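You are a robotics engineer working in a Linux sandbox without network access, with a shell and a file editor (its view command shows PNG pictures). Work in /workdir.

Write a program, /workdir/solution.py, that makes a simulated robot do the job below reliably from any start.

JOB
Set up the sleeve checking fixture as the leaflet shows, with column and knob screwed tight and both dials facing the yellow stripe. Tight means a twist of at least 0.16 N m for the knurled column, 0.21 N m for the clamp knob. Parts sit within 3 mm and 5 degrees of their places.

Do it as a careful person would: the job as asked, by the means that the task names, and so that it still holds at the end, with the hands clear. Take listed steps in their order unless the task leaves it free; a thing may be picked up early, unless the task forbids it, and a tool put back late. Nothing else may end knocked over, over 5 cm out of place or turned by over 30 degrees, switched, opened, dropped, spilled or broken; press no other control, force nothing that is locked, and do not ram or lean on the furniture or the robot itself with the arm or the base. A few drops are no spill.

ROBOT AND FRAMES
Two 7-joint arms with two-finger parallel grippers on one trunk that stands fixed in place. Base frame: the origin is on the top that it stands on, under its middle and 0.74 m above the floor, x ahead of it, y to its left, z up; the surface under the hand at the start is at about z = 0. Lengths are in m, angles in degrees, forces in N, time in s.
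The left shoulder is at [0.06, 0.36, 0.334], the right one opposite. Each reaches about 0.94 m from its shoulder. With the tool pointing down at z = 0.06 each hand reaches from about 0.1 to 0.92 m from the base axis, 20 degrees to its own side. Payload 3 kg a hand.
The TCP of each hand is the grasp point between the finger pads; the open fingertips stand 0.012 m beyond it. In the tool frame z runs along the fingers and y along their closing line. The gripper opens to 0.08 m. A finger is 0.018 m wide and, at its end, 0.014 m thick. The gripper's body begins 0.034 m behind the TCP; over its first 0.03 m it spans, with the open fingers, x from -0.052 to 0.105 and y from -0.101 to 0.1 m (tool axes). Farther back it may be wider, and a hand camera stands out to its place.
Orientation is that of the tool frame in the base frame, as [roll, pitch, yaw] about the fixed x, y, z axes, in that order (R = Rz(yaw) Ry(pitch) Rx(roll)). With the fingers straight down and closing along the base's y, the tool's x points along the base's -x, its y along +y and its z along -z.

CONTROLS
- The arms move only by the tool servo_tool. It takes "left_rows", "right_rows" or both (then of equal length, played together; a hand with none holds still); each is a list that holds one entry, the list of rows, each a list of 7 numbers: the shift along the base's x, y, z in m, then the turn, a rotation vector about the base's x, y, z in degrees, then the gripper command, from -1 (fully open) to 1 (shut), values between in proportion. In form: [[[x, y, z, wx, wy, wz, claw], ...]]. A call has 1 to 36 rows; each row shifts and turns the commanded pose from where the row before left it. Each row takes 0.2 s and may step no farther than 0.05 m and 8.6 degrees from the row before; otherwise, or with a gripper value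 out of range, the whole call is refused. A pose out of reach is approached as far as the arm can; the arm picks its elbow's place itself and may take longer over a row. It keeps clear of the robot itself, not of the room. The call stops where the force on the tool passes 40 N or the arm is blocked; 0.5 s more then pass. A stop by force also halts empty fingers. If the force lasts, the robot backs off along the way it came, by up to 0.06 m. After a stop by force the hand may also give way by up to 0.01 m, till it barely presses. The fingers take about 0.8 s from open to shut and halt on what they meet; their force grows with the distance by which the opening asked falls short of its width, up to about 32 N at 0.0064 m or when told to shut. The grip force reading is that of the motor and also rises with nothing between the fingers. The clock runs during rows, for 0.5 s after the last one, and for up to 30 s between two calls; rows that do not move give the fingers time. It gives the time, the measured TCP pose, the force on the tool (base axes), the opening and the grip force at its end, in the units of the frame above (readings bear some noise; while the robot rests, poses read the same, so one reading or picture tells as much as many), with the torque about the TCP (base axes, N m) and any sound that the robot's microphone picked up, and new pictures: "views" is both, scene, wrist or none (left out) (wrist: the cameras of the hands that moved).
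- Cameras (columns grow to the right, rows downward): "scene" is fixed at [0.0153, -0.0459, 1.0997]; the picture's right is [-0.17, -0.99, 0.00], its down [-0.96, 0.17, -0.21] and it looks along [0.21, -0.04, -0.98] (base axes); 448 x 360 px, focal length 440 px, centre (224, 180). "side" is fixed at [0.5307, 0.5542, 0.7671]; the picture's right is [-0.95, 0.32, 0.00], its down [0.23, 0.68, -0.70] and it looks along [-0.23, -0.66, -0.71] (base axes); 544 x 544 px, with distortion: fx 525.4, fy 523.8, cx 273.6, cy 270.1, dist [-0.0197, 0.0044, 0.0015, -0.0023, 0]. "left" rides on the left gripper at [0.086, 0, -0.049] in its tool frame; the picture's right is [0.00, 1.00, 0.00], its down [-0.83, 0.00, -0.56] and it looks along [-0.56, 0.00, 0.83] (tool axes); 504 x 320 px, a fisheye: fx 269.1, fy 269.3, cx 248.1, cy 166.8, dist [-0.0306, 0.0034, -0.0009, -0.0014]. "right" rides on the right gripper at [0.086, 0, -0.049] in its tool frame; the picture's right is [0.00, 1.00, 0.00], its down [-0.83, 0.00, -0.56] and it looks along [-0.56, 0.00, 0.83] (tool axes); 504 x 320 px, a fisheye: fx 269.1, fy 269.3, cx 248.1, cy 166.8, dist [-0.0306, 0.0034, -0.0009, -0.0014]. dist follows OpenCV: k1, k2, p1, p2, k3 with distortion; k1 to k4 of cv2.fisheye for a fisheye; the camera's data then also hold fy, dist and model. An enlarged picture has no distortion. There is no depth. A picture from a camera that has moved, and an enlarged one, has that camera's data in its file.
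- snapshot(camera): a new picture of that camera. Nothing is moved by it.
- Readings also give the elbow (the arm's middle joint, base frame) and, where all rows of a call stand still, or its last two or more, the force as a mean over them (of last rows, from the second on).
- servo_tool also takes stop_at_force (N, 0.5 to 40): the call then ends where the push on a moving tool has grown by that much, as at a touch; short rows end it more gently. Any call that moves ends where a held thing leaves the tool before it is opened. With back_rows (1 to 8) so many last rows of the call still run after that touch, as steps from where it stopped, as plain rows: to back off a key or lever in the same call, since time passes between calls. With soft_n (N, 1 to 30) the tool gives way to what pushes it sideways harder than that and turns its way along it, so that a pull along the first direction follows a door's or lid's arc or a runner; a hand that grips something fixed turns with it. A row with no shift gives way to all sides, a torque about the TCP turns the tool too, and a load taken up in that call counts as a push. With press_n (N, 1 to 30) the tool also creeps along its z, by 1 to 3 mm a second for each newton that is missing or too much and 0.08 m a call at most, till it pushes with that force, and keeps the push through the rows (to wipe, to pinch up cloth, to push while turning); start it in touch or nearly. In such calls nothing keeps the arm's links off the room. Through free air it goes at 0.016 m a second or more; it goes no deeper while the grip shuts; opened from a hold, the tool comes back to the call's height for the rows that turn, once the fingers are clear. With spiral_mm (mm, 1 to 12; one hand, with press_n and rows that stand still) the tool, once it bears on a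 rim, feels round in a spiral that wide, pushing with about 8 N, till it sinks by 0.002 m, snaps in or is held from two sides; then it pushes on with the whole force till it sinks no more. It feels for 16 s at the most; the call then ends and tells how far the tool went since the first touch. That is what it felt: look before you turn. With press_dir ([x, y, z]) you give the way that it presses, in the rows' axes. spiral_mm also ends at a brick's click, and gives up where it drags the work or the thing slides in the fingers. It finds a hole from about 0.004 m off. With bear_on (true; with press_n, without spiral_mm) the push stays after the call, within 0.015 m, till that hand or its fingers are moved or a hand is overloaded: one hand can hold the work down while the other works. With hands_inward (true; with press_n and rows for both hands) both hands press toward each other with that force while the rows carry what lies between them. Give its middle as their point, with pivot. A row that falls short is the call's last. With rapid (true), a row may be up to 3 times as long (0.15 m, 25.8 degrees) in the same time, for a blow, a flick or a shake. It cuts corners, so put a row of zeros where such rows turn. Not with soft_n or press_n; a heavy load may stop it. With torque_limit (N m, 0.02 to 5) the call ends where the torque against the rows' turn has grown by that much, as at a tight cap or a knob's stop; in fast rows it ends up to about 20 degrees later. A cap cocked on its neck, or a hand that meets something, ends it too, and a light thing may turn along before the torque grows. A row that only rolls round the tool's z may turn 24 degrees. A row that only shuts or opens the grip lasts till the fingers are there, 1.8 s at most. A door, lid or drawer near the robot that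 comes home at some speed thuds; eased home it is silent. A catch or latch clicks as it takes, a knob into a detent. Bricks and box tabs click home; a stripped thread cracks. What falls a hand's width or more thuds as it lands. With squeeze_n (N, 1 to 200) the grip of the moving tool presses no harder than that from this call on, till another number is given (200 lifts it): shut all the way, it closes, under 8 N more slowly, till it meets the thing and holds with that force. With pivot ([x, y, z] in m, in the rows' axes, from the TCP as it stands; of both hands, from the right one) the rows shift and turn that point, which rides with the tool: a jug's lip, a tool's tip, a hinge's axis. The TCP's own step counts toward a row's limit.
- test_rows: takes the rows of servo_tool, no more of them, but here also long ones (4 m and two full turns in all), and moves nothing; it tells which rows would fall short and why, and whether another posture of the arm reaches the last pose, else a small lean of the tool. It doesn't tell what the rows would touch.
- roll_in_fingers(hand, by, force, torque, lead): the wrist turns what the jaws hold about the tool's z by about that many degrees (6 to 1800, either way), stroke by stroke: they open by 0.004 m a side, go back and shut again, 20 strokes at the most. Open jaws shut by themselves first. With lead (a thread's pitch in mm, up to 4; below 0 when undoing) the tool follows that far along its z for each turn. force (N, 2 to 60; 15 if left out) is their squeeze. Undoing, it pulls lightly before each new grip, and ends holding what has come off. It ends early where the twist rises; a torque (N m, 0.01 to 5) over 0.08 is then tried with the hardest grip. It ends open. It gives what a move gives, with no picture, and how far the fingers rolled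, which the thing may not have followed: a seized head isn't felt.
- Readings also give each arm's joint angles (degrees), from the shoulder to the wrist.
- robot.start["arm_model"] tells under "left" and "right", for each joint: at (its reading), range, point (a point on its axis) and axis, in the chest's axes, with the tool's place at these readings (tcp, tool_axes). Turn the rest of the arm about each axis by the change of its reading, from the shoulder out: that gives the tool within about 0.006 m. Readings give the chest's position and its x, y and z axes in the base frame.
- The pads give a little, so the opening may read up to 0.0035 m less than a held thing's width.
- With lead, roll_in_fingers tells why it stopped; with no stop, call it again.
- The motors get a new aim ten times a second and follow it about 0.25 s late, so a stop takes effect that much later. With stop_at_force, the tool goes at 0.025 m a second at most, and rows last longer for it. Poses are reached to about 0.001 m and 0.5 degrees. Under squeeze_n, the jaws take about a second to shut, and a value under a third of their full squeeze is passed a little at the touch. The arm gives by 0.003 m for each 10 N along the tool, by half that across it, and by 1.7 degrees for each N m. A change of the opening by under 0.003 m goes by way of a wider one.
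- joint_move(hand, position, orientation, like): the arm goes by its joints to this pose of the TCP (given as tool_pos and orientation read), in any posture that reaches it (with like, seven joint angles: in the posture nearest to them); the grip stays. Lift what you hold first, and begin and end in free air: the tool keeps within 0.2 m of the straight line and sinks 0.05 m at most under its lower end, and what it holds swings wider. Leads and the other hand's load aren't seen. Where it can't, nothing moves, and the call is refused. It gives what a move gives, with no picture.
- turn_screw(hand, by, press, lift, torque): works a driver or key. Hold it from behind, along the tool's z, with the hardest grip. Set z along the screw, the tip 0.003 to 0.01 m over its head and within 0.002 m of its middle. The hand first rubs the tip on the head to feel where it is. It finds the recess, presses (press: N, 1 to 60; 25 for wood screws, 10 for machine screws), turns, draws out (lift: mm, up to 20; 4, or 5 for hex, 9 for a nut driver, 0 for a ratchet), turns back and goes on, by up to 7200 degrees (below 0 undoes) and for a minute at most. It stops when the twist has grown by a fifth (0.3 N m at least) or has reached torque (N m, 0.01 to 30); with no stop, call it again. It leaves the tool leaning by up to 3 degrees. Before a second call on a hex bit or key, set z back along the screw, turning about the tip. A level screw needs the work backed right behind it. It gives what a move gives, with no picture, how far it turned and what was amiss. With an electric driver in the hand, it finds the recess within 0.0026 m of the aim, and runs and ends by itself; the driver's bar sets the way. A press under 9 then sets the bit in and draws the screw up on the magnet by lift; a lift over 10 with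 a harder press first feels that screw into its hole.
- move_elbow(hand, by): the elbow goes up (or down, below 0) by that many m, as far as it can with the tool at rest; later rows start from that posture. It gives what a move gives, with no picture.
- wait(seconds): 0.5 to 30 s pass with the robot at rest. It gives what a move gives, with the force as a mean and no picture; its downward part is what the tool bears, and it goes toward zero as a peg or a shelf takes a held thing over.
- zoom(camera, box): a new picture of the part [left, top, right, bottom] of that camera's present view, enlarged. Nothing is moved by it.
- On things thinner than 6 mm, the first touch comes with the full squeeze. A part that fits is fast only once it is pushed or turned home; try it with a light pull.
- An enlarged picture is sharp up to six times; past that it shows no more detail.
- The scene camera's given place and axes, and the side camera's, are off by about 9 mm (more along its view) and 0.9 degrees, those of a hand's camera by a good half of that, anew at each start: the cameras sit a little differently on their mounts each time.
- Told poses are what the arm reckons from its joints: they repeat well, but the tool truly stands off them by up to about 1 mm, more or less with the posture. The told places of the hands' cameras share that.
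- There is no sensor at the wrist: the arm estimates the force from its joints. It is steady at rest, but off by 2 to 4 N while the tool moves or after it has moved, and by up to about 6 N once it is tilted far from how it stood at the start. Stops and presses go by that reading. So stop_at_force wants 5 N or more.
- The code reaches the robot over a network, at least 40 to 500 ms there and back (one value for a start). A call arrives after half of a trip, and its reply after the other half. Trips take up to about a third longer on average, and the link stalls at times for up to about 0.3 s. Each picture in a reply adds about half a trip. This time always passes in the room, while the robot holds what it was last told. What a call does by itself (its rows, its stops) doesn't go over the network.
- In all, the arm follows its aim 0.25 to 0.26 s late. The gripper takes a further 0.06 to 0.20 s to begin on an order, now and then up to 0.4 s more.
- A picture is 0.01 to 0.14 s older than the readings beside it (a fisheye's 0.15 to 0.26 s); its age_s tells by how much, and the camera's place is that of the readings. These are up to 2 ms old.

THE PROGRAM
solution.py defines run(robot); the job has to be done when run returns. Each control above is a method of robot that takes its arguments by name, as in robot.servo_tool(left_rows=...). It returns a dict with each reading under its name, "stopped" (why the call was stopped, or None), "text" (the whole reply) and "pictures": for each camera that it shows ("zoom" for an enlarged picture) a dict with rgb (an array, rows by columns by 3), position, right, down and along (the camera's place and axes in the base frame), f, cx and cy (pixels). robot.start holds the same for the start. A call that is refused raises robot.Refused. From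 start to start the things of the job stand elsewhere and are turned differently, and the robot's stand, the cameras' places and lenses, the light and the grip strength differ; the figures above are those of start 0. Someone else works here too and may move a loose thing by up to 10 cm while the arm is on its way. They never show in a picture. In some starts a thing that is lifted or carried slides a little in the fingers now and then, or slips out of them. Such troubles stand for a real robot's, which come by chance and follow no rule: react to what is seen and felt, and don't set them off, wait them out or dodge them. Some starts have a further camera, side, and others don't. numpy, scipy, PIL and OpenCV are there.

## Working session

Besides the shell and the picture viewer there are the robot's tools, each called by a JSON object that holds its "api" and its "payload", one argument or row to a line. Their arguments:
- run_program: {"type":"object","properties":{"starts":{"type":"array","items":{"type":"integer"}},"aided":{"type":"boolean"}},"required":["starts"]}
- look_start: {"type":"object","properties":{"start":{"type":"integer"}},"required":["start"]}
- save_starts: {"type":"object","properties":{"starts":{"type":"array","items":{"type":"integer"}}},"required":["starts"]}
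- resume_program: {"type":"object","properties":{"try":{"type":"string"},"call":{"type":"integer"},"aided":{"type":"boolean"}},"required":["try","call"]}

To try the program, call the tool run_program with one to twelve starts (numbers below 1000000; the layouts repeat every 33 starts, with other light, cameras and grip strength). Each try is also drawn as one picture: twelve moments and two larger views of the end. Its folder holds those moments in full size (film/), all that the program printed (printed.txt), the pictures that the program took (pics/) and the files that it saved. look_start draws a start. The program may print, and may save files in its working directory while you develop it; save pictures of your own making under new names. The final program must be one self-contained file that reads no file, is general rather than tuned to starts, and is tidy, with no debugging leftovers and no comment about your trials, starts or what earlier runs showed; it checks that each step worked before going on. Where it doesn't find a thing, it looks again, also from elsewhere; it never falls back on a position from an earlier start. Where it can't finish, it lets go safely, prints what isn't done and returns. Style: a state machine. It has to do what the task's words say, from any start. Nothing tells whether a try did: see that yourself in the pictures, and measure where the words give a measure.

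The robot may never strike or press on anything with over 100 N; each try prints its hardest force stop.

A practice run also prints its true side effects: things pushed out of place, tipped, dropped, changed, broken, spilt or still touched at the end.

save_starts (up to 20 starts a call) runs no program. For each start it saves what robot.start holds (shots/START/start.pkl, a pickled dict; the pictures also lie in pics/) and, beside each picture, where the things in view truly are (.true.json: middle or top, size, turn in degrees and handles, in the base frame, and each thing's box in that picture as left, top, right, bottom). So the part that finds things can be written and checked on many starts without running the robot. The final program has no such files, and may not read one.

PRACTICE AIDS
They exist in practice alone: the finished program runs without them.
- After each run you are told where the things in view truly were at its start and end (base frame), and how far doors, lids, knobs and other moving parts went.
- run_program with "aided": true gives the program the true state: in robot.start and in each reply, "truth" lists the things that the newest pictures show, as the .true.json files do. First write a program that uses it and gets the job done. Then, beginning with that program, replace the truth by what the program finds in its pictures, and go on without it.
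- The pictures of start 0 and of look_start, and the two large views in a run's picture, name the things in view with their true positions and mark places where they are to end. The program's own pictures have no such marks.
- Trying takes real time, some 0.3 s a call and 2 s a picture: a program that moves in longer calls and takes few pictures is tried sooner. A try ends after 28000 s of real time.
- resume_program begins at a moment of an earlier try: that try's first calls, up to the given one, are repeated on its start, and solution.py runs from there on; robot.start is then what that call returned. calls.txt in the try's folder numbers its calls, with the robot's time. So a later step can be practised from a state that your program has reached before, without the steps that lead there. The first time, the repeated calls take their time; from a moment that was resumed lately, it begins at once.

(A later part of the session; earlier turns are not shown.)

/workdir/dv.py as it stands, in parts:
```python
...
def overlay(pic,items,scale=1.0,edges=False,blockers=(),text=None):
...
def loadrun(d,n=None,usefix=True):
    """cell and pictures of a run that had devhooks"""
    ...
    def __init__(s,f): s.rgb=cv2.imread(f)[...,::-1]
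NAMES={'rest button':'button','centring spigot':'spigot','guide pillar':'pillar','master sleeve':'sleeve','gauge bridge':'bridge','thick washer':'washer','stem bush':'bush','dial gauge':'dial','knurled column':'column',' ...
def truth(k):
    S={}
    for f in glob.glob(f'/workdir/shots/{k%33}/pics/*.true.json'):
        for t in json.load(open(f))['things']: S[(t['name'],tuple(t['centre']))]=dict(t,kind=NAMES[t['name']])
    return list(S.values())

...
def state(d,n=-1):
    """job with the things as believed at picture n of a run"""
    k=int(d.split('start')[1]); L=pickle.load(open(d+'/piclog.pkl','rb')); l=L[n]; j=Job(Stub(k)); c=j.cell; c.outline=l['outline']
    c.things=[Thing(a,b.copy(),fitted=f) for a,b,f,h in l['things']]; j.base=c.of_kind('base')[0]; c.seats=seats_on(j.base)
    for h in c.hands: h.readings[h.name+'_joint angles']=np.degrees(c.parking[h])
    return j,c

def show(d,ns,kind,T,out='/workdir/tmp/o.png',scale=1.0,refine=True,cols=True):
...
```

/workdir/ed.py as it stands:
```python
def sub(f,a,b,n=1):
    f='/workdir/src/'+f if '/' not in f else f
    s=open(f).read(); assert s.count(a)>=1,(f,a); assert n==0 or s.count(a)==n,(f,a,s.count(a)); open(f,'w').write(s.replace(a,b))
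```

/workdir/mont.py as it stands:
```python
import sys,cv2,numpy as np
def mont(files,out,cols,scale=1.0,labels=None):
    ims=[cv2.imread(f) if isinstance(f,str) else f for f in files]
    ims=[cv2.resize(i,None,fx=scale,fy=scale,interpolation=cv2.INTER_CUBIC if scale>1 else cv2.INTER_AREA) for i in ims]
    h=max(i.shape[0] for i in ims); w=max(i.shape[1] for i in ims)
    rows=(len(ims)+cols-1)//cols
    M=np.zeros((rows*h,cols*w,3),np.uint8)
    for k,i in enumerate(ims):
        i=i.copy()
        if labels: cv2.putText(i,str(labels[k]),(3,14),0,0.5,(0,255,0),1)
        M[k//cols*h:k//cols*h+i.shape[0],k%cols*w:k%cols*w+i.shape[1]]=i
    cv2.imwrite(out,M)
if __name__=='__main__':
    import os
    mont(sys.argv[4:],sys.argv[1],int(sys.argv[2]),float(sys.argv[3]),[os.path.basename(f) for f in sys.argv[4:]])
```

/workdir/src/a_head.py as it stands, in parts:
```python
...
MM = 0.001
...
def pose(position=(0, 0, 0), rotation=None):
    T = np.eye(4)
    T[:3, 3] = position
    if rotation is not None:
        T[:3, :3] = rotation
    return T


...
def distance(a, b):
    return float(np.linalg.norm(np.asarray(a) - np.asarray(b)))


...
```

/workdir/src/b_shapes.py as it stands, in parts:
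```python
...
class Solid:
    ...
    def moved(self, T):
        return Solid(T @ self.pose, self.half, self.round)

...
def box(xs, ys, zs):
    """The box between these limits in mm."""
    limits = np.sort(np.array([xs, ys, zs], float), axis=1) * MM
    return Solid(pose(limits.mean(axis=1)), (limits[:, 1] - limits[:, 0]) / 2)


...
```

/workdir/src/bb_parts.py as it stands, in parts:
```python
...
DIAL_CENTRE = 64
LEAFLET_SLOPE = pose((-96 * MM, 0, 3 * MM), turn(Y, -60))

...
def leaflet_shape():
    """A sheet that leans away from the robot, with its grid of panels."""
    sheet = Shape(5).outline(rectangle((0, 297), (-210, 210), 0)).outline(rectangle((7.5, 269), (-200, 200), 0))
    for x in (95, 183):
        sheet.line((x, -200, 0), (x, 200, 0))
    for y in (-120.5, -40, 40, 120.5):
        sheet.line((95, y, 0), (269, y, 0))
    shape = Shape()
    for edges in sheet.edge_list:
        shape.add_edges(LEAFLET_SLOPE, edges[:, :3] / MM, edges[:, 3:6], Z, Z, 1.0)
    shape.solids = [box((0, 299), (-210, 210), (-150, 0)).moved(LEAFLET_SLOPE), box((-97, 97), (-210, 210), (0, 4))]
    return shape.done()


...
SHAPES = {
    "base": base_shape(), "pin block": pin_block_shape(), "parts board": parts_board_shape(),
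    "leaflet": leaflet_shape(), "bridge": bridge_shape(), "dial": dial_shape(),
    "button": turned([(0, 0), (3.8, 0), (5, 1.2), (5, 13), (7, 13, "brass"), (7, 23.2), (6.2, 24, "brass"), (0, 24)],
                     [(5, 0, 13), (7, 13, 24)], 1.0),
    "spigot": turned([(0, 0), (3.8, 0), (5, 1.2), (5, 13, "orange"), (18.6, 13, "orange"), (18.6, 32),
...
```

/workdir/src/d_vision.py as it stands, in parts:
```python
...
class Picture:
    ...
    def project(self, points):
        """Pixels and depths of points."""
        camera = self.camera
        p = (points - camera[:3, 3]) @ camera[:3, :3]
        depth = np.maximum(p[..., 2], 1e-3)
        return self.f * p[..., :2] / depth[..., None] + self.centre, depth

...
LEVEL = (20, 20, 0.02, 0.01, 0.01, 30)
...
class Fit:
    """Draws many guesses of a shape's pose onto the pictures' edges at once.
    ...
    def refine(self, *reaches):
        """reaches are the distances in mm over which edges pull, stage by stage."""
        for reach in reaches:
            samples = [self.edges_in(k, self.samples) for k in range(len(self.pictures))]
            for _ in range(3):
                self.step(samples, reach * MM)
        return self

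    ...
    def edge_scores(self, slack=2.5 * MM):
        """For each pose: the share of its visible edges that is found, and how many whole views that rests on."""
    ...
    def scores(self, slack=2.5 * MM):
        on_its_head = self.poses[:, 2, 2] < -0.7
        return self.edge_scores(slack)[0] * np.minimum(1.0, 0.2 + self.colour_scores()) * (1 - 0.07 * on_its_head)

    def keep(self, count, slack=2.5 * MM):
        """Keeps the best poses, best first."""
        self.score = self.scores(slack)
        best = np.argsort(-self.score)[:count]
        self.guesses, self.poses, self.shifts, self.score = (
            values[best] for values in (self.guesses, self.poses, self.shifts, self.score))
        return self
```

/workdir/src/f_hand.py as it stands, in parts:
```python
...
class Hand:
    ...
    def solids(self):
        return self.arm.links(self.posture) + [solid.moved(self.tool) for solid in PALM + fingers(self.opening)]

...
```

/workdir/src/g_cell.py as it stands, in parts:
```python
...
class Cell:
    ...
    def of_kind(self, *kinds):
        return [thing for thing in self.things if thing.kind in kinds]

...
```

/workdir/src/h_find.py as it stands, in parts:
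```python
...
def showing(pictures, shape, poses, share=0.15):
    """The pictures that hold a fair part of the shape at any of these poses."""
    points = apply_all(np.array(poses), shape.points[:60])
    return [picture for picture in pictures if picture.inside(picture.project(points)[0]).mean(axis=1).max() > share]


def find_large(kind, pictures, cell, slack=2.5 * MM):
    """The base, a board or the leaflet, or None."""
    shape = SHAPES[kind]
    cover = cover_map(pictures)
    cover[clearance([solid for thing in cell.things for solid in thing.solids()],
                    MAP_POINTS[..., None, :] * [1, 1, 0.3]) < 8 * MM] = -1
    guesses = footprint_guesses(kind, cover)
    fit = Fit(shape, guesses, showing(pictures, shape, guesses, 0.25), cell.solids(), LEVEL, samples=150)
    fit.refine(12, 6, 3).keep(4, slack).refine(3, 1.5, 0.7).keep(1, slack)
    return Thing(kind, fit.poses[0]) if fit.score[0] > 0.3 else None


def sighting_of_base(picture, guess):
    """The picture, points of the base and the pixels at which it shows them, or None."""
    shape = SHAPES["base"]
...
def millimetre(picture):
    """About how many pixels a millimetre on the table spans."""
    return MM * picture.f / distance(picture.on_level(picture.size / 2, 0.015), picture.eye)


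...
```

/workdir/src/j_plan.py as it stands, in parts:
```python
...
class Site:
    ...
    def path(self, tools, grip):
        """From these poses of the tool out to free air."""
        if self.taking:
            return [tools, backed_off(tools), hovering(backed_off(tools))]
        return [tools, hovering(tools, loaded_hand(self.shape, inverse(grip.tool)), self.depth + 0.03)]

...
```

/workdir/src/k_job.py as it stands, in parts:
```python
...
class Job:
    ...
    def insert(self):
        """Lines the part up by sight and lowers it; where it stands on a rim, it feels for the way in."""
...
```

```bash
cd /workdir; cat > tmp/a.py <<'E'
import pickle,numpy as np
L=pickle.load(open('runs/021_start0/piclog.pkl','rb'))
last={}
for i,l in enumerate(L):
    for t in l['truth'] or []:
        if t['name'] in('fixture leaflet','clamp knob'):
            k=t['name']; v=(t['centre'],t['yaw'],t['tilt'])
            if last.get(k)!=v: print(i,k,v); last[k]=v
E
python3 tmp/a.py; cat runs/021_start0/printed.txt | tail; python3 -c "
from mont import mont
import cv2,numpy as np
ims=[cv2.imread('runs/021_start0/film/'+f) for f in ('00_0s.png','03_223s.png','04_346s.png','11_2559s.png')]
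print(ims[0].shape)
cv2.imwrite('tmp/o.png',np.vstack([np.hstack(ims[:2]),np.hstack(ims[2:])]))"
```

```text
0 clamp knob ([0.565, -0.294, 0.01], -63.0, 0)
7 fixture leaflet ([0.611, -0.036, 0.133], -90.0, 0)
71 clamp knob ([0.565, -0.331, 0.01], -55.0, 0)
71 fixture leaflet ([0.582, -0.102, 0.133], -84.0, 0)
72 clamp knob ([0.57, -0.409, 0.01], -27.0, 0)
72 fixture leaflet ([0.58, -0.181, 0.133], -85.0, 0)
Not done: knob, bush, bush, dial, dial (the bridge slipped out of the fingers).
(400, 640, 3)
```

View /workdir/tmp/o.png

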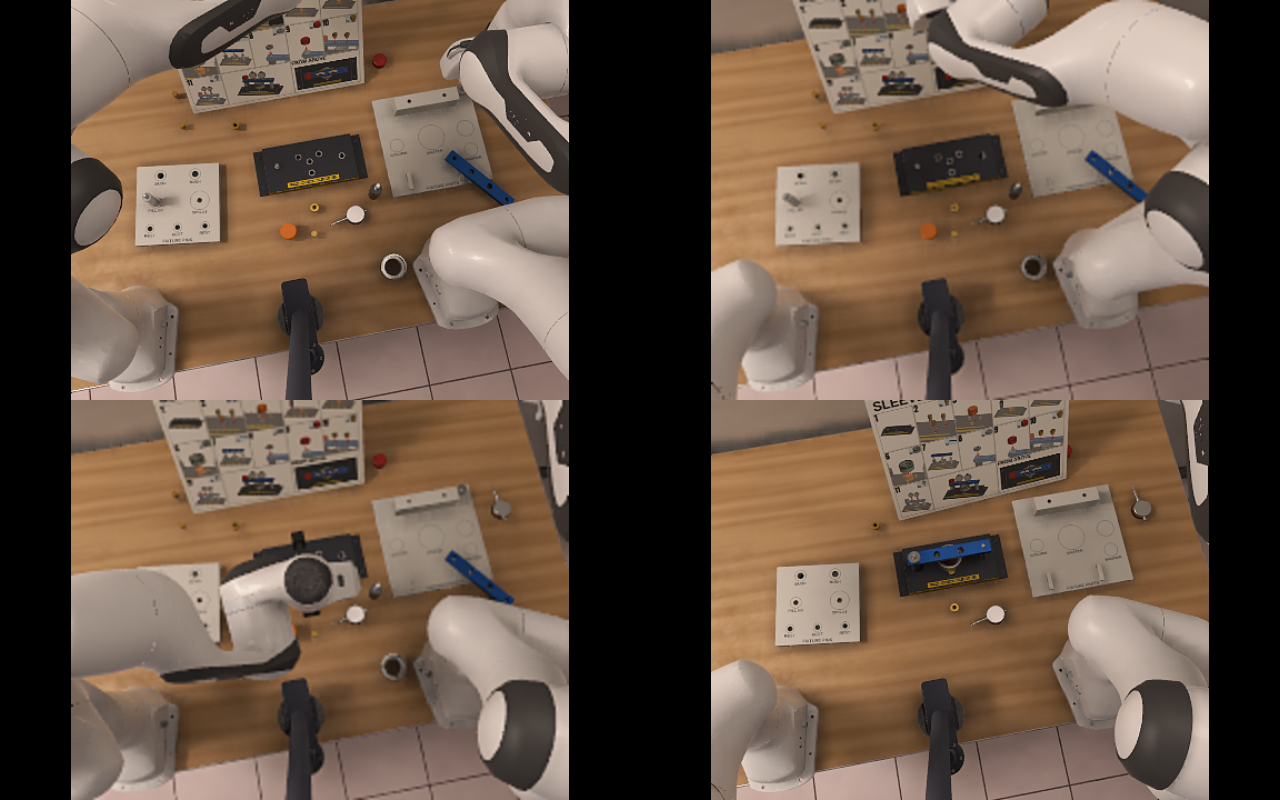

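```bash
cd /workdir; grep -n "\[69, 70\]\|\[70, 71\]\| 71$\| 71 \| 72 " runs/021_start0/log.txt | head; sed -n 50,85p runs/021_start0/log.txt | cut -c1-200; awk '$1>440 && $1<520' runs/021_start0/trace.txt | cut -c1-280 | head -40
```

```text
68:  examine button 0.81 [0.565 0.208 0.012] -> [0.565  0.2087 0.0125] tilt 0 [69, 70] False | truth err [0.  0.7 0.5] tilt 0 yaw -107.0
72:    shift button [-0.2  0.1  0.2] 0.79 71
75:    hold button [ 0.4 -0.2 -1.4] [-0.  -0.3 -0. ] 0.72 72 13.0
EXAMINE button t=392 real=225 cpu=60
  examine button 0.79 [0.483 0.202 0.012] -> [0.4833 0.2026 0.0123] tilt 0 [63, 64] False | truth err [0.3 0.6 0.3] tilt 0 yaw 168.0
PLAN button t=403 real=231 cpu=61
TAKE button t=403 real=232 cpu=62
    plan left tilt 0 cost 1.0 open 8.0 to_seat True pad [ 0.   0.  26.8] leave [ 0.3541 -0.055   0.0358]
    shift button [-0.   0.   0.1] 0.8 65
    closed 12.7 [-0.3 -0.9  0.5]
CARRY button t=421 real=237 cpu=62
    hold button [-0.1 -0.1 -1.5] [-0.1 -0.3  0. ] 0.7 66 12.7
INSERT button t=428 real=241 cpu=63
    hold button [ 0.2 -0.  -0. ] [-0.1  0.   0. ] 0.72 67 12.7
    shift base [0.  0.  0.1] 0.4 67
    down 1.4 drop 1.5 False [-0.2 -0.3] [-0.5 -0.1  0.5]
CHECK button t=442 real=247 cpu=63
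    shift base [ 0.3 -0.  -0.2] 0.6 68
    seated button [-0.  -0.2  0.5] 0.2 0.55 [1.] [68] | truth err [-0.1  0.7  1.4] tilt 0 yaw -27.0
CHOOSE button t=444 real=249 cpu=64
EXAMINE button t=444 real=249 cpu=64
  examine button 0.81 [0.565 0.208 0.012] -> [0.565  0.2087 0.0125] tilt 0 [69, 70] False | truth err [0.  0.7 0.5] tilt 0 yaw -107.0
PLAN button t=454 real=254 cpu=65
TAKE button t=454 real=255 cpu=66
    plan left tilt 0 cost 1.0 open 8.0 to_seat True pad [ 0.   0.  26.8] leave [ 0.3543 -0.1035  0.0358]
    shift button [-0.2  0.1  0.2] 0.79 71
    closed 13.0 [-0.4  0.2  0.7]
CARRY button t=472 real=262 cpu=66
    hold button [ 0.4 -0.2 -1.4] [-0.  -0.3 -0. ] 0.72 72 13.0
INSERT button t=480 real=267 cpu=67
    hold button [ 0.2  0.1 -0.1] [-0.  0. -0.] 0.73 73 13.0
    shift base [ 0.  -0.1  0.2] 0.39 73
    down 2.4 drop 1.5 False [-0.3  0.1] [ 0.2 -1.3 -0.4]
CHECK button t=493 real=273 cpu=67
    shift base [ 0.4 -0.   0. ] 0.6 74
    seated button [-0.   0.1  0.4] 0.2 0.55 [1.] [74] | truth err [-0.1  0.5  2.4] tilt 0 yaw 59.0
CHOOSE button t=496 real=276 cpu=68
EXAMINE spigot t=496 real=276 cpu=68
  examine spigot 0.85 [ 0.187 -0.004  0.017] -> [ 0.187  -0.0036  0.0181] tilt 0 [75, 76] False | truth err [0.  0.4 1.1] tilt 0 yaw -80.0
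441.5 left servo_tool {'sum': [0.0, 0.0, 110.4, 0.0, 0.0, 0.0], 'n': 6, 'claw': 0.5} -> [0.3545, -0.0557, 0.1457] [-180.0, -0.4, -179.7] F [0.4, -0.2, -0.7] [-0.15, 0.05, -0.07] gap 0.0195 q [51.7, 11.1, 2.9, 135.4, -0.3, 33.7, 55.1] 
443.2 left joint_move {'position': [0.243, -0.055, 0.158], 'orientation': [-180.0, 4.0, 180.0]} -> [0.2424, -0.0549, 0.1583] [-179.9, 3.7, 180.0] F [1.2, -0.3, 0.1] [-0.18, 0.28, -0.14] gap 0.0195 q [59.2, 1.3, 7.4, 147.3, -7.2, 30.0, 72.8] 
444.4 left wait {'seconds': 0.5} -> [0.2424, -0.055, 0.1583] [-179.9, 3.7, 180.0] F [0.9, -0.6, -0.1] [-0.14, 0.25, -0.15] gap 0.0195 q [59.2, 1.4, 7.4, 147.3, -7.0, 30.1, 72.7] 
447.6 left joint_move {'position': [0.506, 0.174, 0.161], 'orientation': [-180.0, -10.0, -150.0]} -> [0.5063, 0.1749, 0.1611] [-179.9, -10.3, -149.9] F [-0.6, -0.8, 0.1] [-0.07, -0.17, -0.08] gap 0.0195 q [21.2, 7.8, -0.6, 135.6, 11.7, 43.7, 41.8] 
448.8 left wait {'seconds': 0.5} -> [0.5062, 0.1746, 0.1611] [-180.0, -10.2, -149.9] F [-0.6, -1.2, 0.0] [-0.03, -0.16, -0.11] gap 0.0195 q [21.3, 7.8, -0.6, 135.6, 11.7, 43.7, 41.9] 
452.3 left joint_move {'position': [0.531, 0.267, 0.161], 'orientation': [180.0, -10.0, 120.0]} -> [0.5307, 0.2674, 0.1614] [-179.9, -10.2, 119.8] F [-0.7, -1.0, 0.3] [0.16, -0.05, -0.2] gap 0.0195 q [13.3, 7.5, -0.3, 135.9, -10.6, 44.2, -39.1] 
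453.5 left wait {'seconds': 0.5} -> [0.5307, 0.267, 0.1613] [-179.9, -10.2, 119.9] F [-0.7, -1.2, 0.1] [0.2, -0.05, -0.13] gap 0.0195 q [13.3, 7.5, -0.3, 135.9, -10.6, 44.2, -39.0] 
458.2 left joint_move {'position': [0.565, 0.209, 0.146], 'orientation': [180.0, -0.0, 15.0]} -> [0.5654, 0.209, 0.1458] [179.9, -0.1, 14.8] F [-1.0, 0.7, 0.0] [-0.13, -0.06, -0.15] gap 0.0195 q [13.7, 13.4, 2.9, 132.1, -1.1, 34.4, -147.8] 
459.3 left servo_tool {'sum': [0.0, 0.0, 0.0, 0.0, 0.0, 0.0], 'n': 1, 'claw': 0.25} -> [0.5654, 0.209, 0.1457] [179.9, -0.1, 14.8] F [-0.7, -0.1, -0.3] [-0.04, -0.04, -0.11] gap 0.0295 q [13.7, 13.4, 2.9, 132.1, -1.1, 34.4, -147.7] 
462.9 left servo_tool {'stop_at_force': 14, 'sum': [-0.2, -0.7, -74.3, 0.1, 0.1, 0.2], 'n': 3, 'claw': 0.25} -> [0.5649, 0.2086, 0.0721] [180.0, 0.0, 15.2] F [0.6, -0.3, 0.1] [-0.15, 0.1, -0.14] gap 0.0295 q [15.7, 23.4, 0.9, 131.4, -0.8, 25.2, -147.6] 
464.0 left wait {'seconds': 0.5} -> [0.5648, 0.2086, 0.0723] [180.0, 0.0, 15.2] F [0.6, -0.4, 0.0] [-0.11, 0.1, -0.09] gap 0.0295 q [15.7, 23.3, 0.9, 131.4, -0.8, 25.2, -147.6] 
465.2 left servo_tool {'sum': [0.1, -0.2, -9.6, -0.0, -0.0, -0.2], 'n': 1, 'claw': 0.25} -> [0.565, 0.2081, 0.0624] [180.0, 0.1, 15.2] F [0.5, -0.5, -0.2] [-0.05, 0.02, -0.04] gap 0.0295 q [15.6, 24.8, 1.0, 131.1, -0.9, 24.2, -147.4] 
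467.2 left servo_tool {'stop_at_force': 10, 'sum': [-0.1, 0.3, -35.7, 0.0, -0.1, -0.2], 'n': 2, 'claw': 0.25} -> [0.5652, 0.2084, 0.0265] [180.0, 0.1, 14.7] F [-0.3, 0.3, 0.5] [-0.14, 0.03, -0.04] gap 0.0295 q [15.2, 30.2, 1.2, 129.7, -1.7, 20.2, -147.4] 
468.5 left servo_tool {'squeeze_n': 200, 'sum': [0.0, 0.0, 0.0, 0.0, 0.0, 0.0], 'n': 1, 'claw': 1.0} -> [0.565, 0.2082, 0.0261] [180.0, 0.1, 14.7] F [-0.4, 0.2, 0.7] [-0.14, -0.02, -0.1] gap 0.013 q [15.3, 30.2, 1.2, 129.7, -1.7, 20.1, -147.4] 
470.1 left servo_tool {'sum': [0.0, 0.0, 20.0, 0.0, 0.0, 0.0], 'n': 5, 'claw': 1.0} -> [0.5645, 0.2079, 0.0459] [180.0, 0.1, 14.7] F [-0.1, -0.5, -1.5] [0.01, 0.17, -0.04] gap 0.013 q [15.0, 27.2, 1.6, 130.6, -1.8, 22.4, -147.3] 
471.9 left servo_tool {'sum': [0.0, 0.0, 110.6, 0.0, 0.0, 0.0], 'n': 6, 'claw': 1.0} -> [0.5642, 0.2082, 0.157] [180.0, 0.1, 14.7] F [1.2, -0.5, -0.5] [-0.13, 0.32, 0.04] gap 0.013 q [13.3, 12.0, 3.4, 132.0, -1.1, 36.1, -147.8] 
474.5 left joint_move {'position': [0.435, -0.045, 0.211], 'orientation': [171.0, -2.0, 47.0]} -> [0.4345, -0.045, 0.2115] [171.0, -2.2, 46.6] F [0.9, -0.3, -0.2] [-0.18, 0.11, -0.27] gap 0.013 q [35.0, 6.9, 12.5, 132.2, -7.9, 32.5, -79.9] 
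478.5 left joint_move {'position': [0.354, -0.104, 0.157], 'orientation': [-180.0, 0.0, 180.0]} -> [0.3543, -0.1035, 0.1564] [-179.9, 0.0, 179.8] F [1.2, -0.2, -0.9] [-0.18, 0.17, -0.13] gap 0.013 q [56.1, 15.0, 1.5, 127.5, -0.5, 37.4, 57.8] 
479.6 left wait {'seconds': 0.5} -> [0.3543, -0.1035, 0.1564] [-179.9, 0.0, 179.8] F [1.1, -0.3, -0.7] [-0.17, 0.18, -0.13] gap 0.013 q [56.1, 15.0, 1.5, 127.5, -0.6, 37.4, 57.7] 
481.1 left servo_tool {'sum': [0.3, -0.5, 0.0, 0.1, 0.3, 0.2], 'n': 1, 'claw': 1.0} -> [0.3546, -0.1035, 0.1564] [180.0, -0.5, -179.9] F [0.6, -0.2, -1.1] [-0.1, 0.09, -0.18] gap 0.013 q [55.9, 15.1, 1.6, 127.2, 0.0, 37.9, 57.5] 
485.9 left servo_tool {'stop_at_force': 14, 'sum': [0.0, -0.5, -103.5, -0.0, -0.2, -0.1], 'n': 4, 'claw': 1.0} -> [0.3548, -0.1037, 0.0529] [-179.9, 0.0, -179.8] F [0.1, -0.5, -0.5] [-0.11, 0.17, -0.04] gap 0.013 q [56.2, 28.5, 1.3, 126.3, -1.3, 25.1, 58.6] 
487.0 left wait {'seconds': 0.5} -> [0.3544, -0.1041, 0.0529] [-179.9, 0.0, -179.8] F [-0.1, -0.5, -0.5] [-0.08, 0.1, -0.02] gap 0.013 q [56.2, 28.5, 1.3, 126.3, -1.3, 25.2, 58.7] 
488.3 left servo_tool {'sum': [0.2, 0.2, -1.9, 0.0, 0.3, -0.2], 'n': 1, 'claw': 1.0} -> [0.3551, -0.1043, 0.0507] [180.0, -0.4, 179.8] F [0.2, -0.7, -0.6] [0.04, 0.05, -0.02] gap 0.013 q [55.7, 28.9, 1.7, 125.9, -1.1, 25.4, 57.9] 
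490.1 left servo_tool {'stop_at_force': 9, 'sum': [-0.5, 0.4, -15.2, -0.1, -0.1, 0.2], 'n': 6, 'claw': 1.0} -> [0.3543, -0.1038, 0.0364] [-180.0, -0.3, 179.8] F [0.2, -1.3, -0.4] [0.06, 0.06, -0.06] gap 0.013 q [55.9, 30.9, 1.5, 125.5, -1.2, 23.8, 58.1] 
491.4 left servo_tool {'sum': [0.0, 0.0, 0.0, 0.0, 0.0, 0.0], 'n': 1, 'claw': 0.5} -> [0.3543, -0.1037, 0.0364] [180.0, -0.3, -179.9] F [-0.2, -1.0, -0.3] [0.07, 0.04, -0.04] gap 0.0198 q [56.0, 30.9, 1.4, 125.6, -1.2, 23.7, 58.4] 
493.2 left servo_tool {'sum': [0.0, 0.0, 109.2, 0.0, 0.0, 0.0], 'n': 6, 'claw': 0.5} -> [0.3544, -0.103, 0.1449] [180.0, -0.3, -179.9] F [-0.1, -0.7, -0.9] [-0.12, 0.13, -0.09] gap 0.0198 q [55.3, 16.4, 2.2, 127.5, -0.6, 36.3, 58.0] 
495.0 left joint_move {'position': [0.243, -0.104, 0.158], 'orientation': [180.0, 4.0, 180.0]} -> [0.2424, -0.1038, 0.1588] [-179.8, 3.8, 179.8] F [0.6, -0.5, -0.4] [-0.09, 0.11, -0.08] gap 0.0198 q [63.9, 7.5, 5.0, 138.7, -7.7, 32.5, 75.2] 
496.1 left wait {'seconds': 0.5} -> [0.2424, -0.1038, 0.1588] [-179.8, 3.8, 179.9] F [0.3, -0.4, -0.4] [-0.04, 0.14, -0.1] gap 0.0198 q [63.9, 7.5, 5.0, 138.6, -7.6, 32.6, 75.1] 
499.4 left joint_move {'position': [0.152, 0.057, 0.171], 'orientation': [180.0, -10.0, 120.0]} -> [0.1508, 0.0573, 0.1701] [-179.9, -10.3, 119.8] F [0.9, -0.6, -0.1] [0.0, 0.06, 0.03] gap 0.0198 q [74.5, -18.0, -2.2, 163.7, 2.3, 44.4, 10.4] 
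500.6 left wait {'seconds': 0.5} -> [0.151, 0.0571, 0.1702] [-179.9, -10.4, 120.0] F [0.7, -0.3, 0.1] [-0.03, 0.05, -0.02] gap 0.0198 q [74.4, -17.9, -2.2, 163.6, 2.3, 44.4, 10.5] 
504.1 left joint_move {'position': [0.248, 0.031, 0.171], 'orientation': [-180.0, -10.0, 30.0]} -> [0.248, 0.0312, 0.1702] [-179.9, -10.1, 30.2] F [0.3, -0.2, -0.5] [-0.11, -0.01, -0.17] gap 0.0198 q [67.9, -11.0, -5.9, 158.6, -20.2, 34.4, -70.8] 
505.2 left wait {'seconds': 0.5} -> [0.2479, 0.0313, 0.1703] [180.0, -10.1, 30.3] F [0.5, -0.1, -0.5] [-0.1, 0.0, -0.15] gap 0.0198 q [67.9, -11.0, -5.9, 158.6, -20.2, 34.4, -70.7] 
509.7 left joint_move {'position': [0.187, -0.004, 0.146], 'orientation': [180.0, 0.0, 60.0]} -> [0.1866, -0.0041, 0.1461] [179.8, -0.1, 60.2] F [0.7, -0.1, -1.2] [-0.06, 0.23, 0.06] gap 0.0198 q [72.3, -6.1, -1.5, 158.9, -0.8, 27.1, -48.4] 
511.1 left servo_tool {'sum': [0.0, 0.0, 0.0, 0.0, 0.0, 0.0], 'n': 1, 'claw': -0.33} -> [0.1867, -0.0039, 0.1461] [179.8, -0.1, 60.0] F [0.6, -0.4, -1.2] [-0.07, 0.13, 0.08] gap 0.053 q [72.3, -6.1, -1.6, 158.9, -0.7, 27.1, -48.7] 
514.4 left servo_tool {'stop_at_force': 14, 'sum': [0.1, -0.4, -62.8, 0.0, 0.2, -0.0], 'n': 3, 'claw': -0.33} -> [0.187, -0.0039, 0.0838] [-179.7, 0.1, 60.0] F [-0.3, -0.7, 0.5] [0.12, -0.02, -0.1] gap 0.053 q [71.6, 6.2, -0.7, 158.3, 1.3, 15.6, -50.4] 
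515.5 left wait {'seconds': 0.5} -> [0.187, -0.0037, 0.0836] [-179.7, 0.1, 60.0] F [-0.1, -1.1, 0.4] [0.17, -0.02, -0.13] gap 0.053 q [71.6, 6.2, -0.7, 158.4, 1.3, 15.6, -50.4] 
516.7 left servo_tool {'sum': [-0.0, -0.5, -9.3, -0.1, -0.3, -0.0], 'n': 1, 'claw': -0.33} -> [0.1869, -0.0042, 0.0744] [179.8, -0.1, 60.0] F [0.1, -1.1, 0.5] [0.07, 0.08, 0.05] gap 0.053 q [72.0, 8.2, -1.1, 158.2, -0.1, 13.6, -49.1] 
518.8 left servo_tool {'stop_at_force': 10, 'sum': [0.1, 0.0, -36.1, 0.0, 0.2, -0.0], 'n': 2, 'claw': -0.33} -> [0.187, -0.0046, 0.0377] [179.8, -0.1, 60.0] F [-0.7, 0.0, 0.3] [-0.05, 0.03, -0.13] gap 0.053 q [71.4, 16.1, -0.5, 156.5, -0.2, 7.3, -49.0] 
```

```bash
cd /workdir; cat t2.py; cat t3.py | head -40; for d in runs/*; do [ -f $d/piclog.pkl ] && echo -n "$(basename $d):$(ls $d/pics | grep -c zoom.png) "; done; echo; nproc; free -g | head -2
```

```text
from dv import *
def dry(k,things,outline):
    j=Job(Stub(k)); c=j.cell; c.outline=outline; c.things=[Thing(a,b) for a,b in things]; j.base=c.of_kind('base')[0]; c.seats=seats_on(j.base)
    for h in c.hands: h.readings[h.name+'_joint angles']=np.degrees(c.parking[h])
    st=State.CHOOSE; n=0
    while st is not State.FACE_DIALS and n<80:
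        n+=1
        if st is State.CHOOSE: st=j.choose()
        elif st is State.EXAMINE: st=State.PLAN
        elif st is State.PLAN:
            t=time.time()
            try: st=j.plan()
            except Setback as e: print('  !!',e); st=State.CHOOSE
            dt=time.time()-t
        elif st is State.TAKE:
            m=j.move; T=m.leaving@inverse(m.grip.tool)
            print(f"{j.thing.kind:7s}{m.hand.name:6s} tilt{m.grip.tilt:4d} cost {m.cost:4.1f} slack {(m.opening-m.grip.width)*500:.1f} seat {j.to_seat} hold {(inverse(m.grip.tool)[:3,3]*1e3).round(1)} drop {(T[2,3]-j.seat.pose[2,3])*1e3:.1f} yaw {np.degrees(np.arctan2(m.leaving[1,1],m.leaving[0,1])):.0f} {dt:.1f}s")
            j.thing.pose=T
            if j.to_seat: j.thing.pose[:3,3]=j.seat.pose[:3,3]; j.thing.fitted=True; j.seat.filled_by=j.thing
            st=State.CHOOSE
        elif st is State.SEARCH: print('missing',j.seat.kind); t=Thing(j.seat.kind,j.seat.pose,fitted=True); c.things.append(t); j.seat.filled_by=t; st=State.CHOOSE
        else: print(st); break
    for d in c.of_kind('dial'):
        t=time.time(); o=plan_turning(c,d,j.base.pose[:3,:3]); print('turn',o and (o[0].hand.name,round(o[2]),round(o[0].cost,1)),round(time.time()-t,1)); d.pose[:3,:3]=j.base.pose[:3,:3]
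if __name__=='__main__':
  for k in (0,26): print('==',k); dry(k,*pickle.load(open(f'tmp/things{k}.pkl','rb')))
from dv import *
from t2 import dry
d='runs/016_start0'
L=pickle.load(open(d+'/piclog.pkl','rb')); fs=sorted(glob.glob(d+'/pics/*zoom.json'),key=lambda f:int(os.path.basename(f).split('_')[0]))
for n in (21,25,30,39,40,41,46,52):
    l=L[n]; h=l['hand']; T=pose(l['readings'][h+'_tool_pos'],Rotation.from_euler('xyz',l['readings'][h+'_orientation'],degrees=True).as_matrix())
    print(n,h,(apply(inverse(T),json.load(open(fs[n]))['position'])*1e3).round(1))
j,c=state(d,62)
sp=c.of_kind('spigot')[0]; t=time.time(); m=plan_setting_down(c,sp); print(time.time()-t, m and (m.grip.tilt,m.cost,angle((m.leaving@inverse(m.grip.tool))[:3,2],Z)))
dry(26,*pickle.load(open('tmp/things26.pkl','rb')))
013_start17:21 013_start18:21 013_start26:21 013_start5:21 014_start0:21 014_start26:21 015_start0:45 015_start26:45 016_start0:75 017_start0:89 017_start4:74 018_start0:179 018_start4:80 021_start0:390 021_start12:233 021_start4:293 021_start6:168 
2
               total        used        free      shared  buff/cache   available
Mem:               3           0           3           0           0           3
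```

```bash
cd /workdir; cat > tmp/a.py <<'E'
import sys; sys.path.insert(0,'/workdir')
from dv import *
for d in ('runs/021_start0','runs/021_start4','runs/021_start6','runs/021_start12'):
    L=pickle.load(open(d+'/piclog.pkl','rb')); k=int(d.split('start')[1])
    c,pics=loadrun(d,21)
    for h in c.hands:
        l=[l for l in L if l['hand']==h.name][-1]; h.calibration.mount_fix=l['fix']; h.calibration.offset=l['offset']
    j,cc=state(d,40); c.things=cc.of_kind('base','pin block','parts board')
    t=[t for t in truth(k) if t['kind']=='leaflet'][0]
    T=cc.of_kind('leaflet')[0].pose
    shape=SHAPES['leaflet']
    g=[T@pose(Y*y) for y in (-0.16,-0.08,0,0.08,0.16)]
    ps=showing(pics,shape,g,0.1)
    fit=Fit(shape,g,ps,c.solids(),LEVEL,samples=150).refine(6,3,1.5,0.7)
    print(d,t['centre'],t['yaw'],len(ps),fit.scores(5*MM).round(2),fit.edge_scores(5*MM)[1].round(1),fit.poses[:,:2,3].round(3).tolist())
    if k==0:
        cv2.imwrite('tmp/o.png',np.vstack([np.hstack([overlay(p,[(shape,fit.poses[3])],0.6) for p in ps[i:i+4]]) for i in (0,len(ps)-4)]))
E
timeout 300 python3 tmp/a.py
```

```text
runs/021_start0 [0.611, -0.036, 0.133] -90.0 4 [0.28 0.32 0.48 0.6  0.41] [0.8 0.8 0.9 0.9 0.8] [[0.613, -0.276], [0.612, -0.197], [0.612, -0.115], [0.611, -0.035], [0.611, 0.044]]
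runs/021_start4 [0.614, -0.13, 0.133] -90.0 5 [0.34 0.43 0.6  0.35 0.28] [0.8 0.8 0.9 0.9 0.8] [[0.613, -0.29], [0.613, -0.211], [0.613, -0.13], [0.613, -0.05], [0.613, 0.031]]
runs/021_start6 [0.614, 0.07, 0.133] -90.0 5 [0.29 0.42 0.56 0.32 0.25] [0.9 0.8 0.8 0.8 0.8] [[0.613, -0.091], [0.613, -0.011], [0.613, 0.069], [0.612, 0.149], [0.612, 0.23]]
runs/021_start12 [0.602, -0.133, 0.133] -90.0 5 [0.28 0.42 0.57 0.35 0.25] [0.9 0.8 0.9 0.9 0.8] [[0.602, -0.293], [0.601, -0.214], [0.601, -0.133], [0.601, -0.054], [0.6, 0.027]]
```

View /workdir/tmp/o.png

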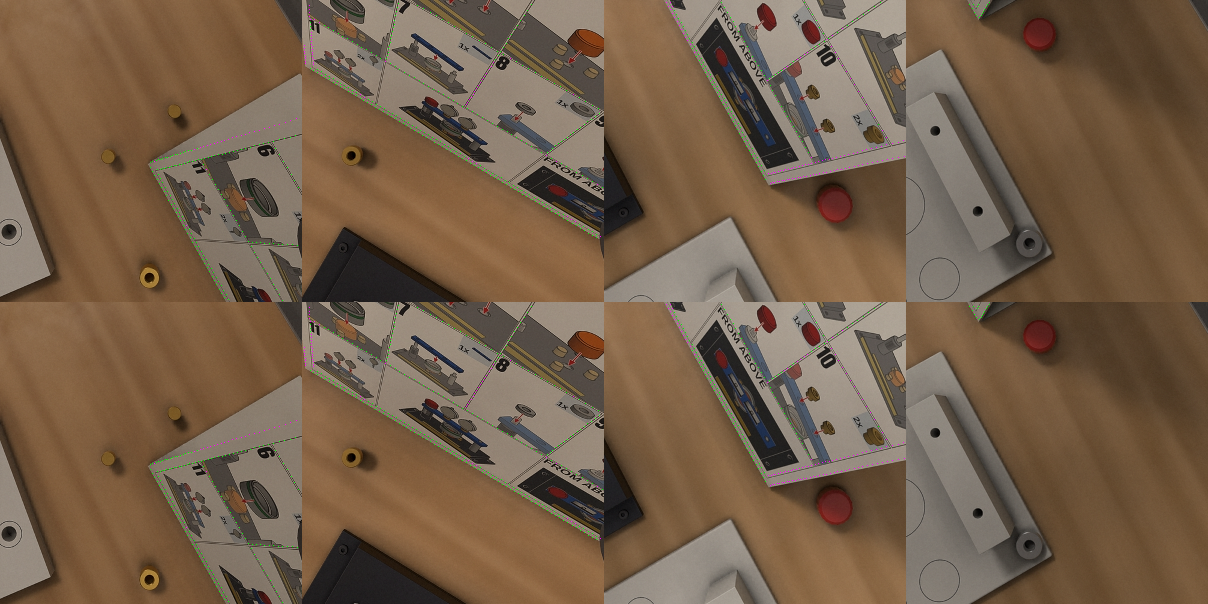

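```bash
cd /workdir; cp -r src bak/src_0040; python3 - <<'E'
from ed import sub
sub('h_find.py','''    fit.refine(12, 6, 3).keep(4, slack).refine(3, 1.5, 0.7).keep(1, slack)
''','''    fit.refine(12, 6, 3).keep(4, slack)
    if kind == "leaflet":
        guesses = [T @ pose(panels * LEAFLET_PANEL * MM * Y) for T in fit.poses[:2] for panels in range(-2, 3)]
        fit = Fit(shape, guesses, showing(pictures, shape, guesses, 0.1), cell.solids(), LEVEL, samples=150).refine(6)
    fit.refine(3, 1.5, 0.7).keep(1, slack)
''')
sub('bb_parts.py','''LEAFLET_SLOPE =''','''LEAFLET_PANEL = 80.3
LEAFLET_SLOPE =''')
sub('bb_parts.py','''    for y in (-120.5, -40, 40, 120.5):''','''    for y in LEAFLET_PANEL * np.array([-1.5, -0.5, 0.5, 1.5]):''')
sub('bb_parts.py','''box((0, 299), (-210, 210), (-150, 0)).moved(LEAFLET_SLOPE), box((-97, 97), (-210, 210), (0, 4))]''','''box((0, 302), (-214, 214), (-150, 3)).moved(LEAFLET_SLOPE), box((-97, 97), (-210, 210), (0, 4))]''')
E
python3 - <<'E'
from dv import *
for t in truth(12): print({k:v for k,v in t.items() if k not in('box','kind')})
E
```

```text
{'name': 'rest button', 'centre': [0.469, 0.064, 0.012], 'size': [0.014, 0.014, 0.024], 'yaw': 95.0, 'tilt': 0, 'foot_top_z': [0.0, 0.024]}
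{'name': 'rest button', 'centre': [0.211, 0.245, 0.012], 'size': [0.014, 0.014, 0.024], 'yaw': -78.0, 'tilt': 0, 'foot_top_z': [0.0, 0.024]}
{'name': 'rest button', 'centre': [0.429, -0.112, 0.012], 'size': [0.014, 0.014, 0.024], 'yaw': -157.0, 'tilt': 0, 'foot_top_z': [0.0, 0.024]}
{'name': 'centring spigot', 'centre': [0.548, 0.241, 0.017], 'size': [0.037, 0.037, 0.034], 'yaw': 67.0, 'tilt': 0, 'foot_top_z': [0.0, 0.034]}
{'name': 'guide pillar', 'centre': [0.345, 0.25, 0.05], 'size': [0.02, 0.02, 0.088], 'yaw': -90.0, 'tilt': 0, 'foot_top_z': [0.006, 0.094]}
{'name': 'master sleeve', 'centre': [0.452, -0.211, 0.015], 'size': [0.056, 0.056, 0.03], 'yaw': 156.0, 'tilt': 0, 'foot_top_z': [0.0, 0.03]}
{'name': 'gauge bridge', 'centre': [0.19, -0.183, 0.006], 'size': [0.184, 0.028, 0.012], 'yaw': -132.0, 'tilt': 0, 'foot_top_z': [0.0, 0.012]}
{'name': 'thick washer', 'centre': [0.473, -0.442, 0.009], 'size': [0.026, 0.026, 0.008], 'yaw': -53.0, 'tilt': 28, 'foot_top_z': [-0.003, 0.022]}
{'name': 'stem bush', 'centre': [0.224, 0.14, 0.01], 'size': [0.02, 0.02, 0.02], 'yaw': -88.0, 'tilt': 0, 'foot_top_z': [0.0, 0.02]}
{'name': 'dial gauge', 'centre': [0.412, -0.465, 0.024], 'size': [0.044, 0.018, 0.092], 'yaw': -97.0, 'tilt': 72, 'foot_top_z': [-0.012, 0.06]}
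{'name': 'stem bush', 'centre': [0.241, -0.05, 0.01], 'size': [0.02, 0.02, 0.02], 'yaw': -32.0, 'tilt': 0, 'foot_top_z': [0.0, 0.02]}
{'name': 'dial gauge', 'centre': [0.276, -0.542, 0.009], 'size': [0.044, 0.018, 0.092], 'yaw': -21.0, 'tilt': 90, 'foot_top_z': [0.0, 0.018]}
{'name': 'knurled column', 'centre': [0.19, 0.036, 0.045], 'size': [0.026, 0.026, 0.089], 'yaw': 1.0, 'tilt': 0, 'foot_top_z': [0.0, 0.089]}
{'name': 'clamp knob', 'centre': [0.329, -0.369, 0.018], 'size': [0.033, 0.033, 0.019], 'yaw': 135.0, 'tilt': 0, 'foot_top_z': [0.008, 0.027]}
{'name': 'fixture leaflet', 'centre': [0.602, -0.133, 0.133], 'size': [0.42, 0.193, 0.265], 'yaw': -90.0, 'tilt': 0, 'foot_top_z': [0.0, 0.265]}
{'name': 'pin block', 'centre': [0.34, 0.2, 0.01], 'size': [0.19, 0.184, 0.019], 'yaw': -90.0, 'tilt': 0, 'foot_top_z': [0.0, 0.019]}
```

```bash
cd /workdir; grep -n "dial" runs/021_start12/log.txt | cut -c1-200 | head -30; cat > tmp/a.py <<'E'
import sys; sys.path.insert(0,'/workdir')
from dv import *
d='runs/021_start12'
L=pickle.load(open(d+'/piclog.pkl','rb'))
P=np.array([0.412,-0.465,0.024])
ns=[i for i,l in enumerate(L) if distance(l['target'][:2],P[:2])<0.11]
print(ns)
c,pics=loadrun(d,ns[:8])
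ims=[]
for p in pics:
    u=p.project(P)[0]; s=millimetre(p)*75
    M=np.array([[150/s,0,150-u[0]*150/s],[0,150/s,150-u[1]*150/s]])
    im=cv2.warpAffine(p.rgb[...,::-1].copy(),M,(300,300),flags=cv2.INTER_CUBIC); cv2.putText(im,str(p.n),(3,15),0,0.5,(0,255,255),1); ims.append(im)
ims+=[ims[0]*0]*(8-len(ims))
cv2.imwrite('tmp/o.png',np.vstack([np.hstack(ims[:4]),np.hstack(ims[4:])]))
E
timeout 300 python3 tmp/a.py
```

```text
26: candidate dial 0.59 [ 0.278 -0.541  0.007] | truth err [ 1.9  1.1 -1.7] tilt 90 yaw -21.0
28:  examine dial 0.48 [ 0.278 -0.541  0.007] -> [ 0.2611 -0.5732  0.0084] tilt 91 [51, 52] False | truth err [-14.9 -31.2  -0.6] tilt 90 yaw -21.0
291:EXAMINE dial t=1405 real=764 cpu=130
292:  examine dial 0.5 [ 0.261 -0.573  0.009] -> [ 0.2757 -0.5407  0.0066] tilt 89 [149, 150] False | truth err [-0.3  1.3 -2.4] tilt 90 yaw -21.0
293:PLAN dial t=1417 real=769 cpu=131
294:TAKE dial t=1417 real=770 cpu=131
296:    shift dial [0.3 1.  0.2] 0.59 151
298:CARRY dial t=1437 real=776 cpu=131
299:    hold dial [-0.1  0.1  0.7] [-0.1 -1.3  0.2] 0.64 152 42.6
300:INSERT dial t=1444 real=781 cpu=132
301:    hold dial [ 0.   0.  -0.1] [-0.   0.4 -0. ] 0.62 153 42.6
304:CHECK dial t=1456 real=788 cpu=132
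306:    seated dial [-0.2  0.1 -0.8] 0.4 0.34 [0.84] [154] | truth err [-0.5 -0.3 -1.2] tilt 0 yaw -44.0
307:CHOOSE dial t=1460 real=790 cpu=133
308:SEARCH dial t=1460 real=790 cpu=133
317: candidate dial 0.36 [ 0.341 -0.113  0.113] | truth err [  0.5 -59.6   2.5] tilt 0 yaw -44.0
318:  examine dial 0.25 [ 0.341 -0.113  0.113] -> [ 0.3606 -0.0594  0.0445] tilt 74 [191, 192] True | truth err [ 20.6  -6.4 -65.5] tilt 0 yaw -44.0
319: candidate dial 0.37 [ 0.42  -0.463  0.011] | truth err [  7.6   2.1 -13.2] tilt 72 yaw -97.0
320:  examine dial 0.13 [ 0.42  -0.463  0.011] -> [ 0.39   -0.4865  0.0538] tilt 143 [202, 203] False | truth err [-22.  -21.5  29.8] tilt 72 yaw -97.0
321:GIVE_UP dial t=1905 real=1046 cpu=192
[16, 53, 54, 115, 116, 117, 118, 119, 160, 198, 202, 203, 210]
```

View /workdir/tmp/o.png

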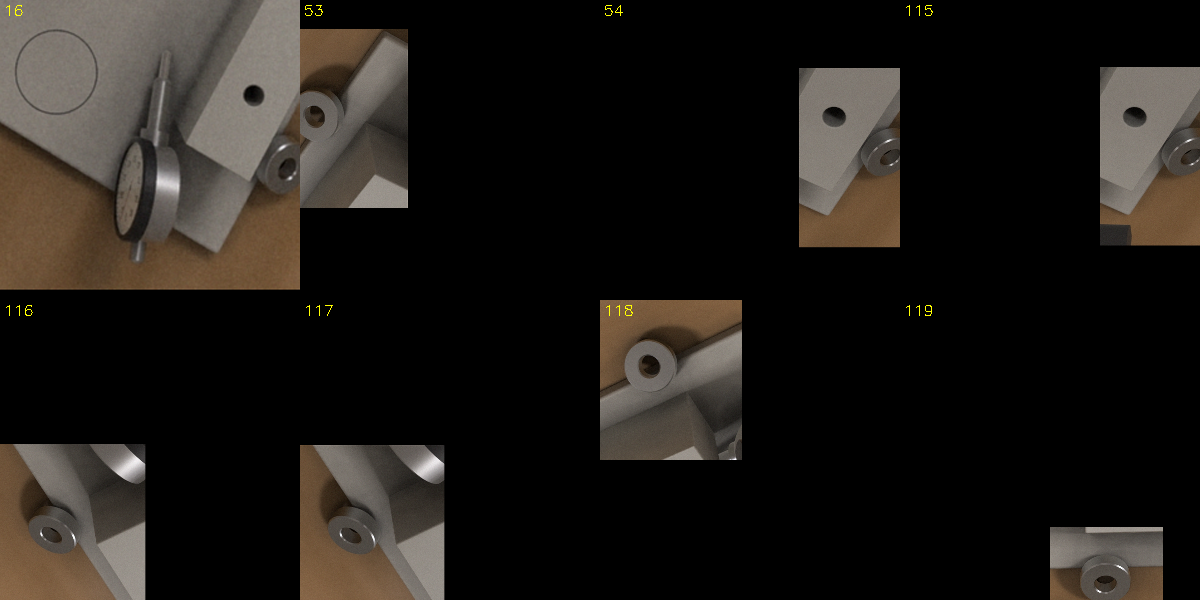

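```bash
cd /workdir; cat > tmp/a.py <<'E'
import sys; sys.path.insert(0,'/workdir')
from dv import *
d='runs/021_start12'
j,c=state(d,53); A=c.of_kind('dial')[0].pose
j,c=state(d,151); B=c.of_kind('dial')[0].pose
f,p=show(d,[51,52],'dial',A,'tmp/a.png',cols=False)
f,p=show(d,[51,52],'dial',B,'tmp/b.png',cols=False)
cv2.imwrite('tmp/o.png',np.vstack([cv2.imread('tmp/a.png'),cv2.imread('tmp/b.png')]))
E
timeout 300 python3 tmp/a.py
```

```text
dial edge (array([0.49689038]), array([1.95882569])) colour [1.] [ 0.2611 -0.5733  0.0085] tilt 91
dial edge (array([0.51771332]), array([2.])) colour [1.] [ 0.2763 -0.5405  0.0065] tilt 89
```

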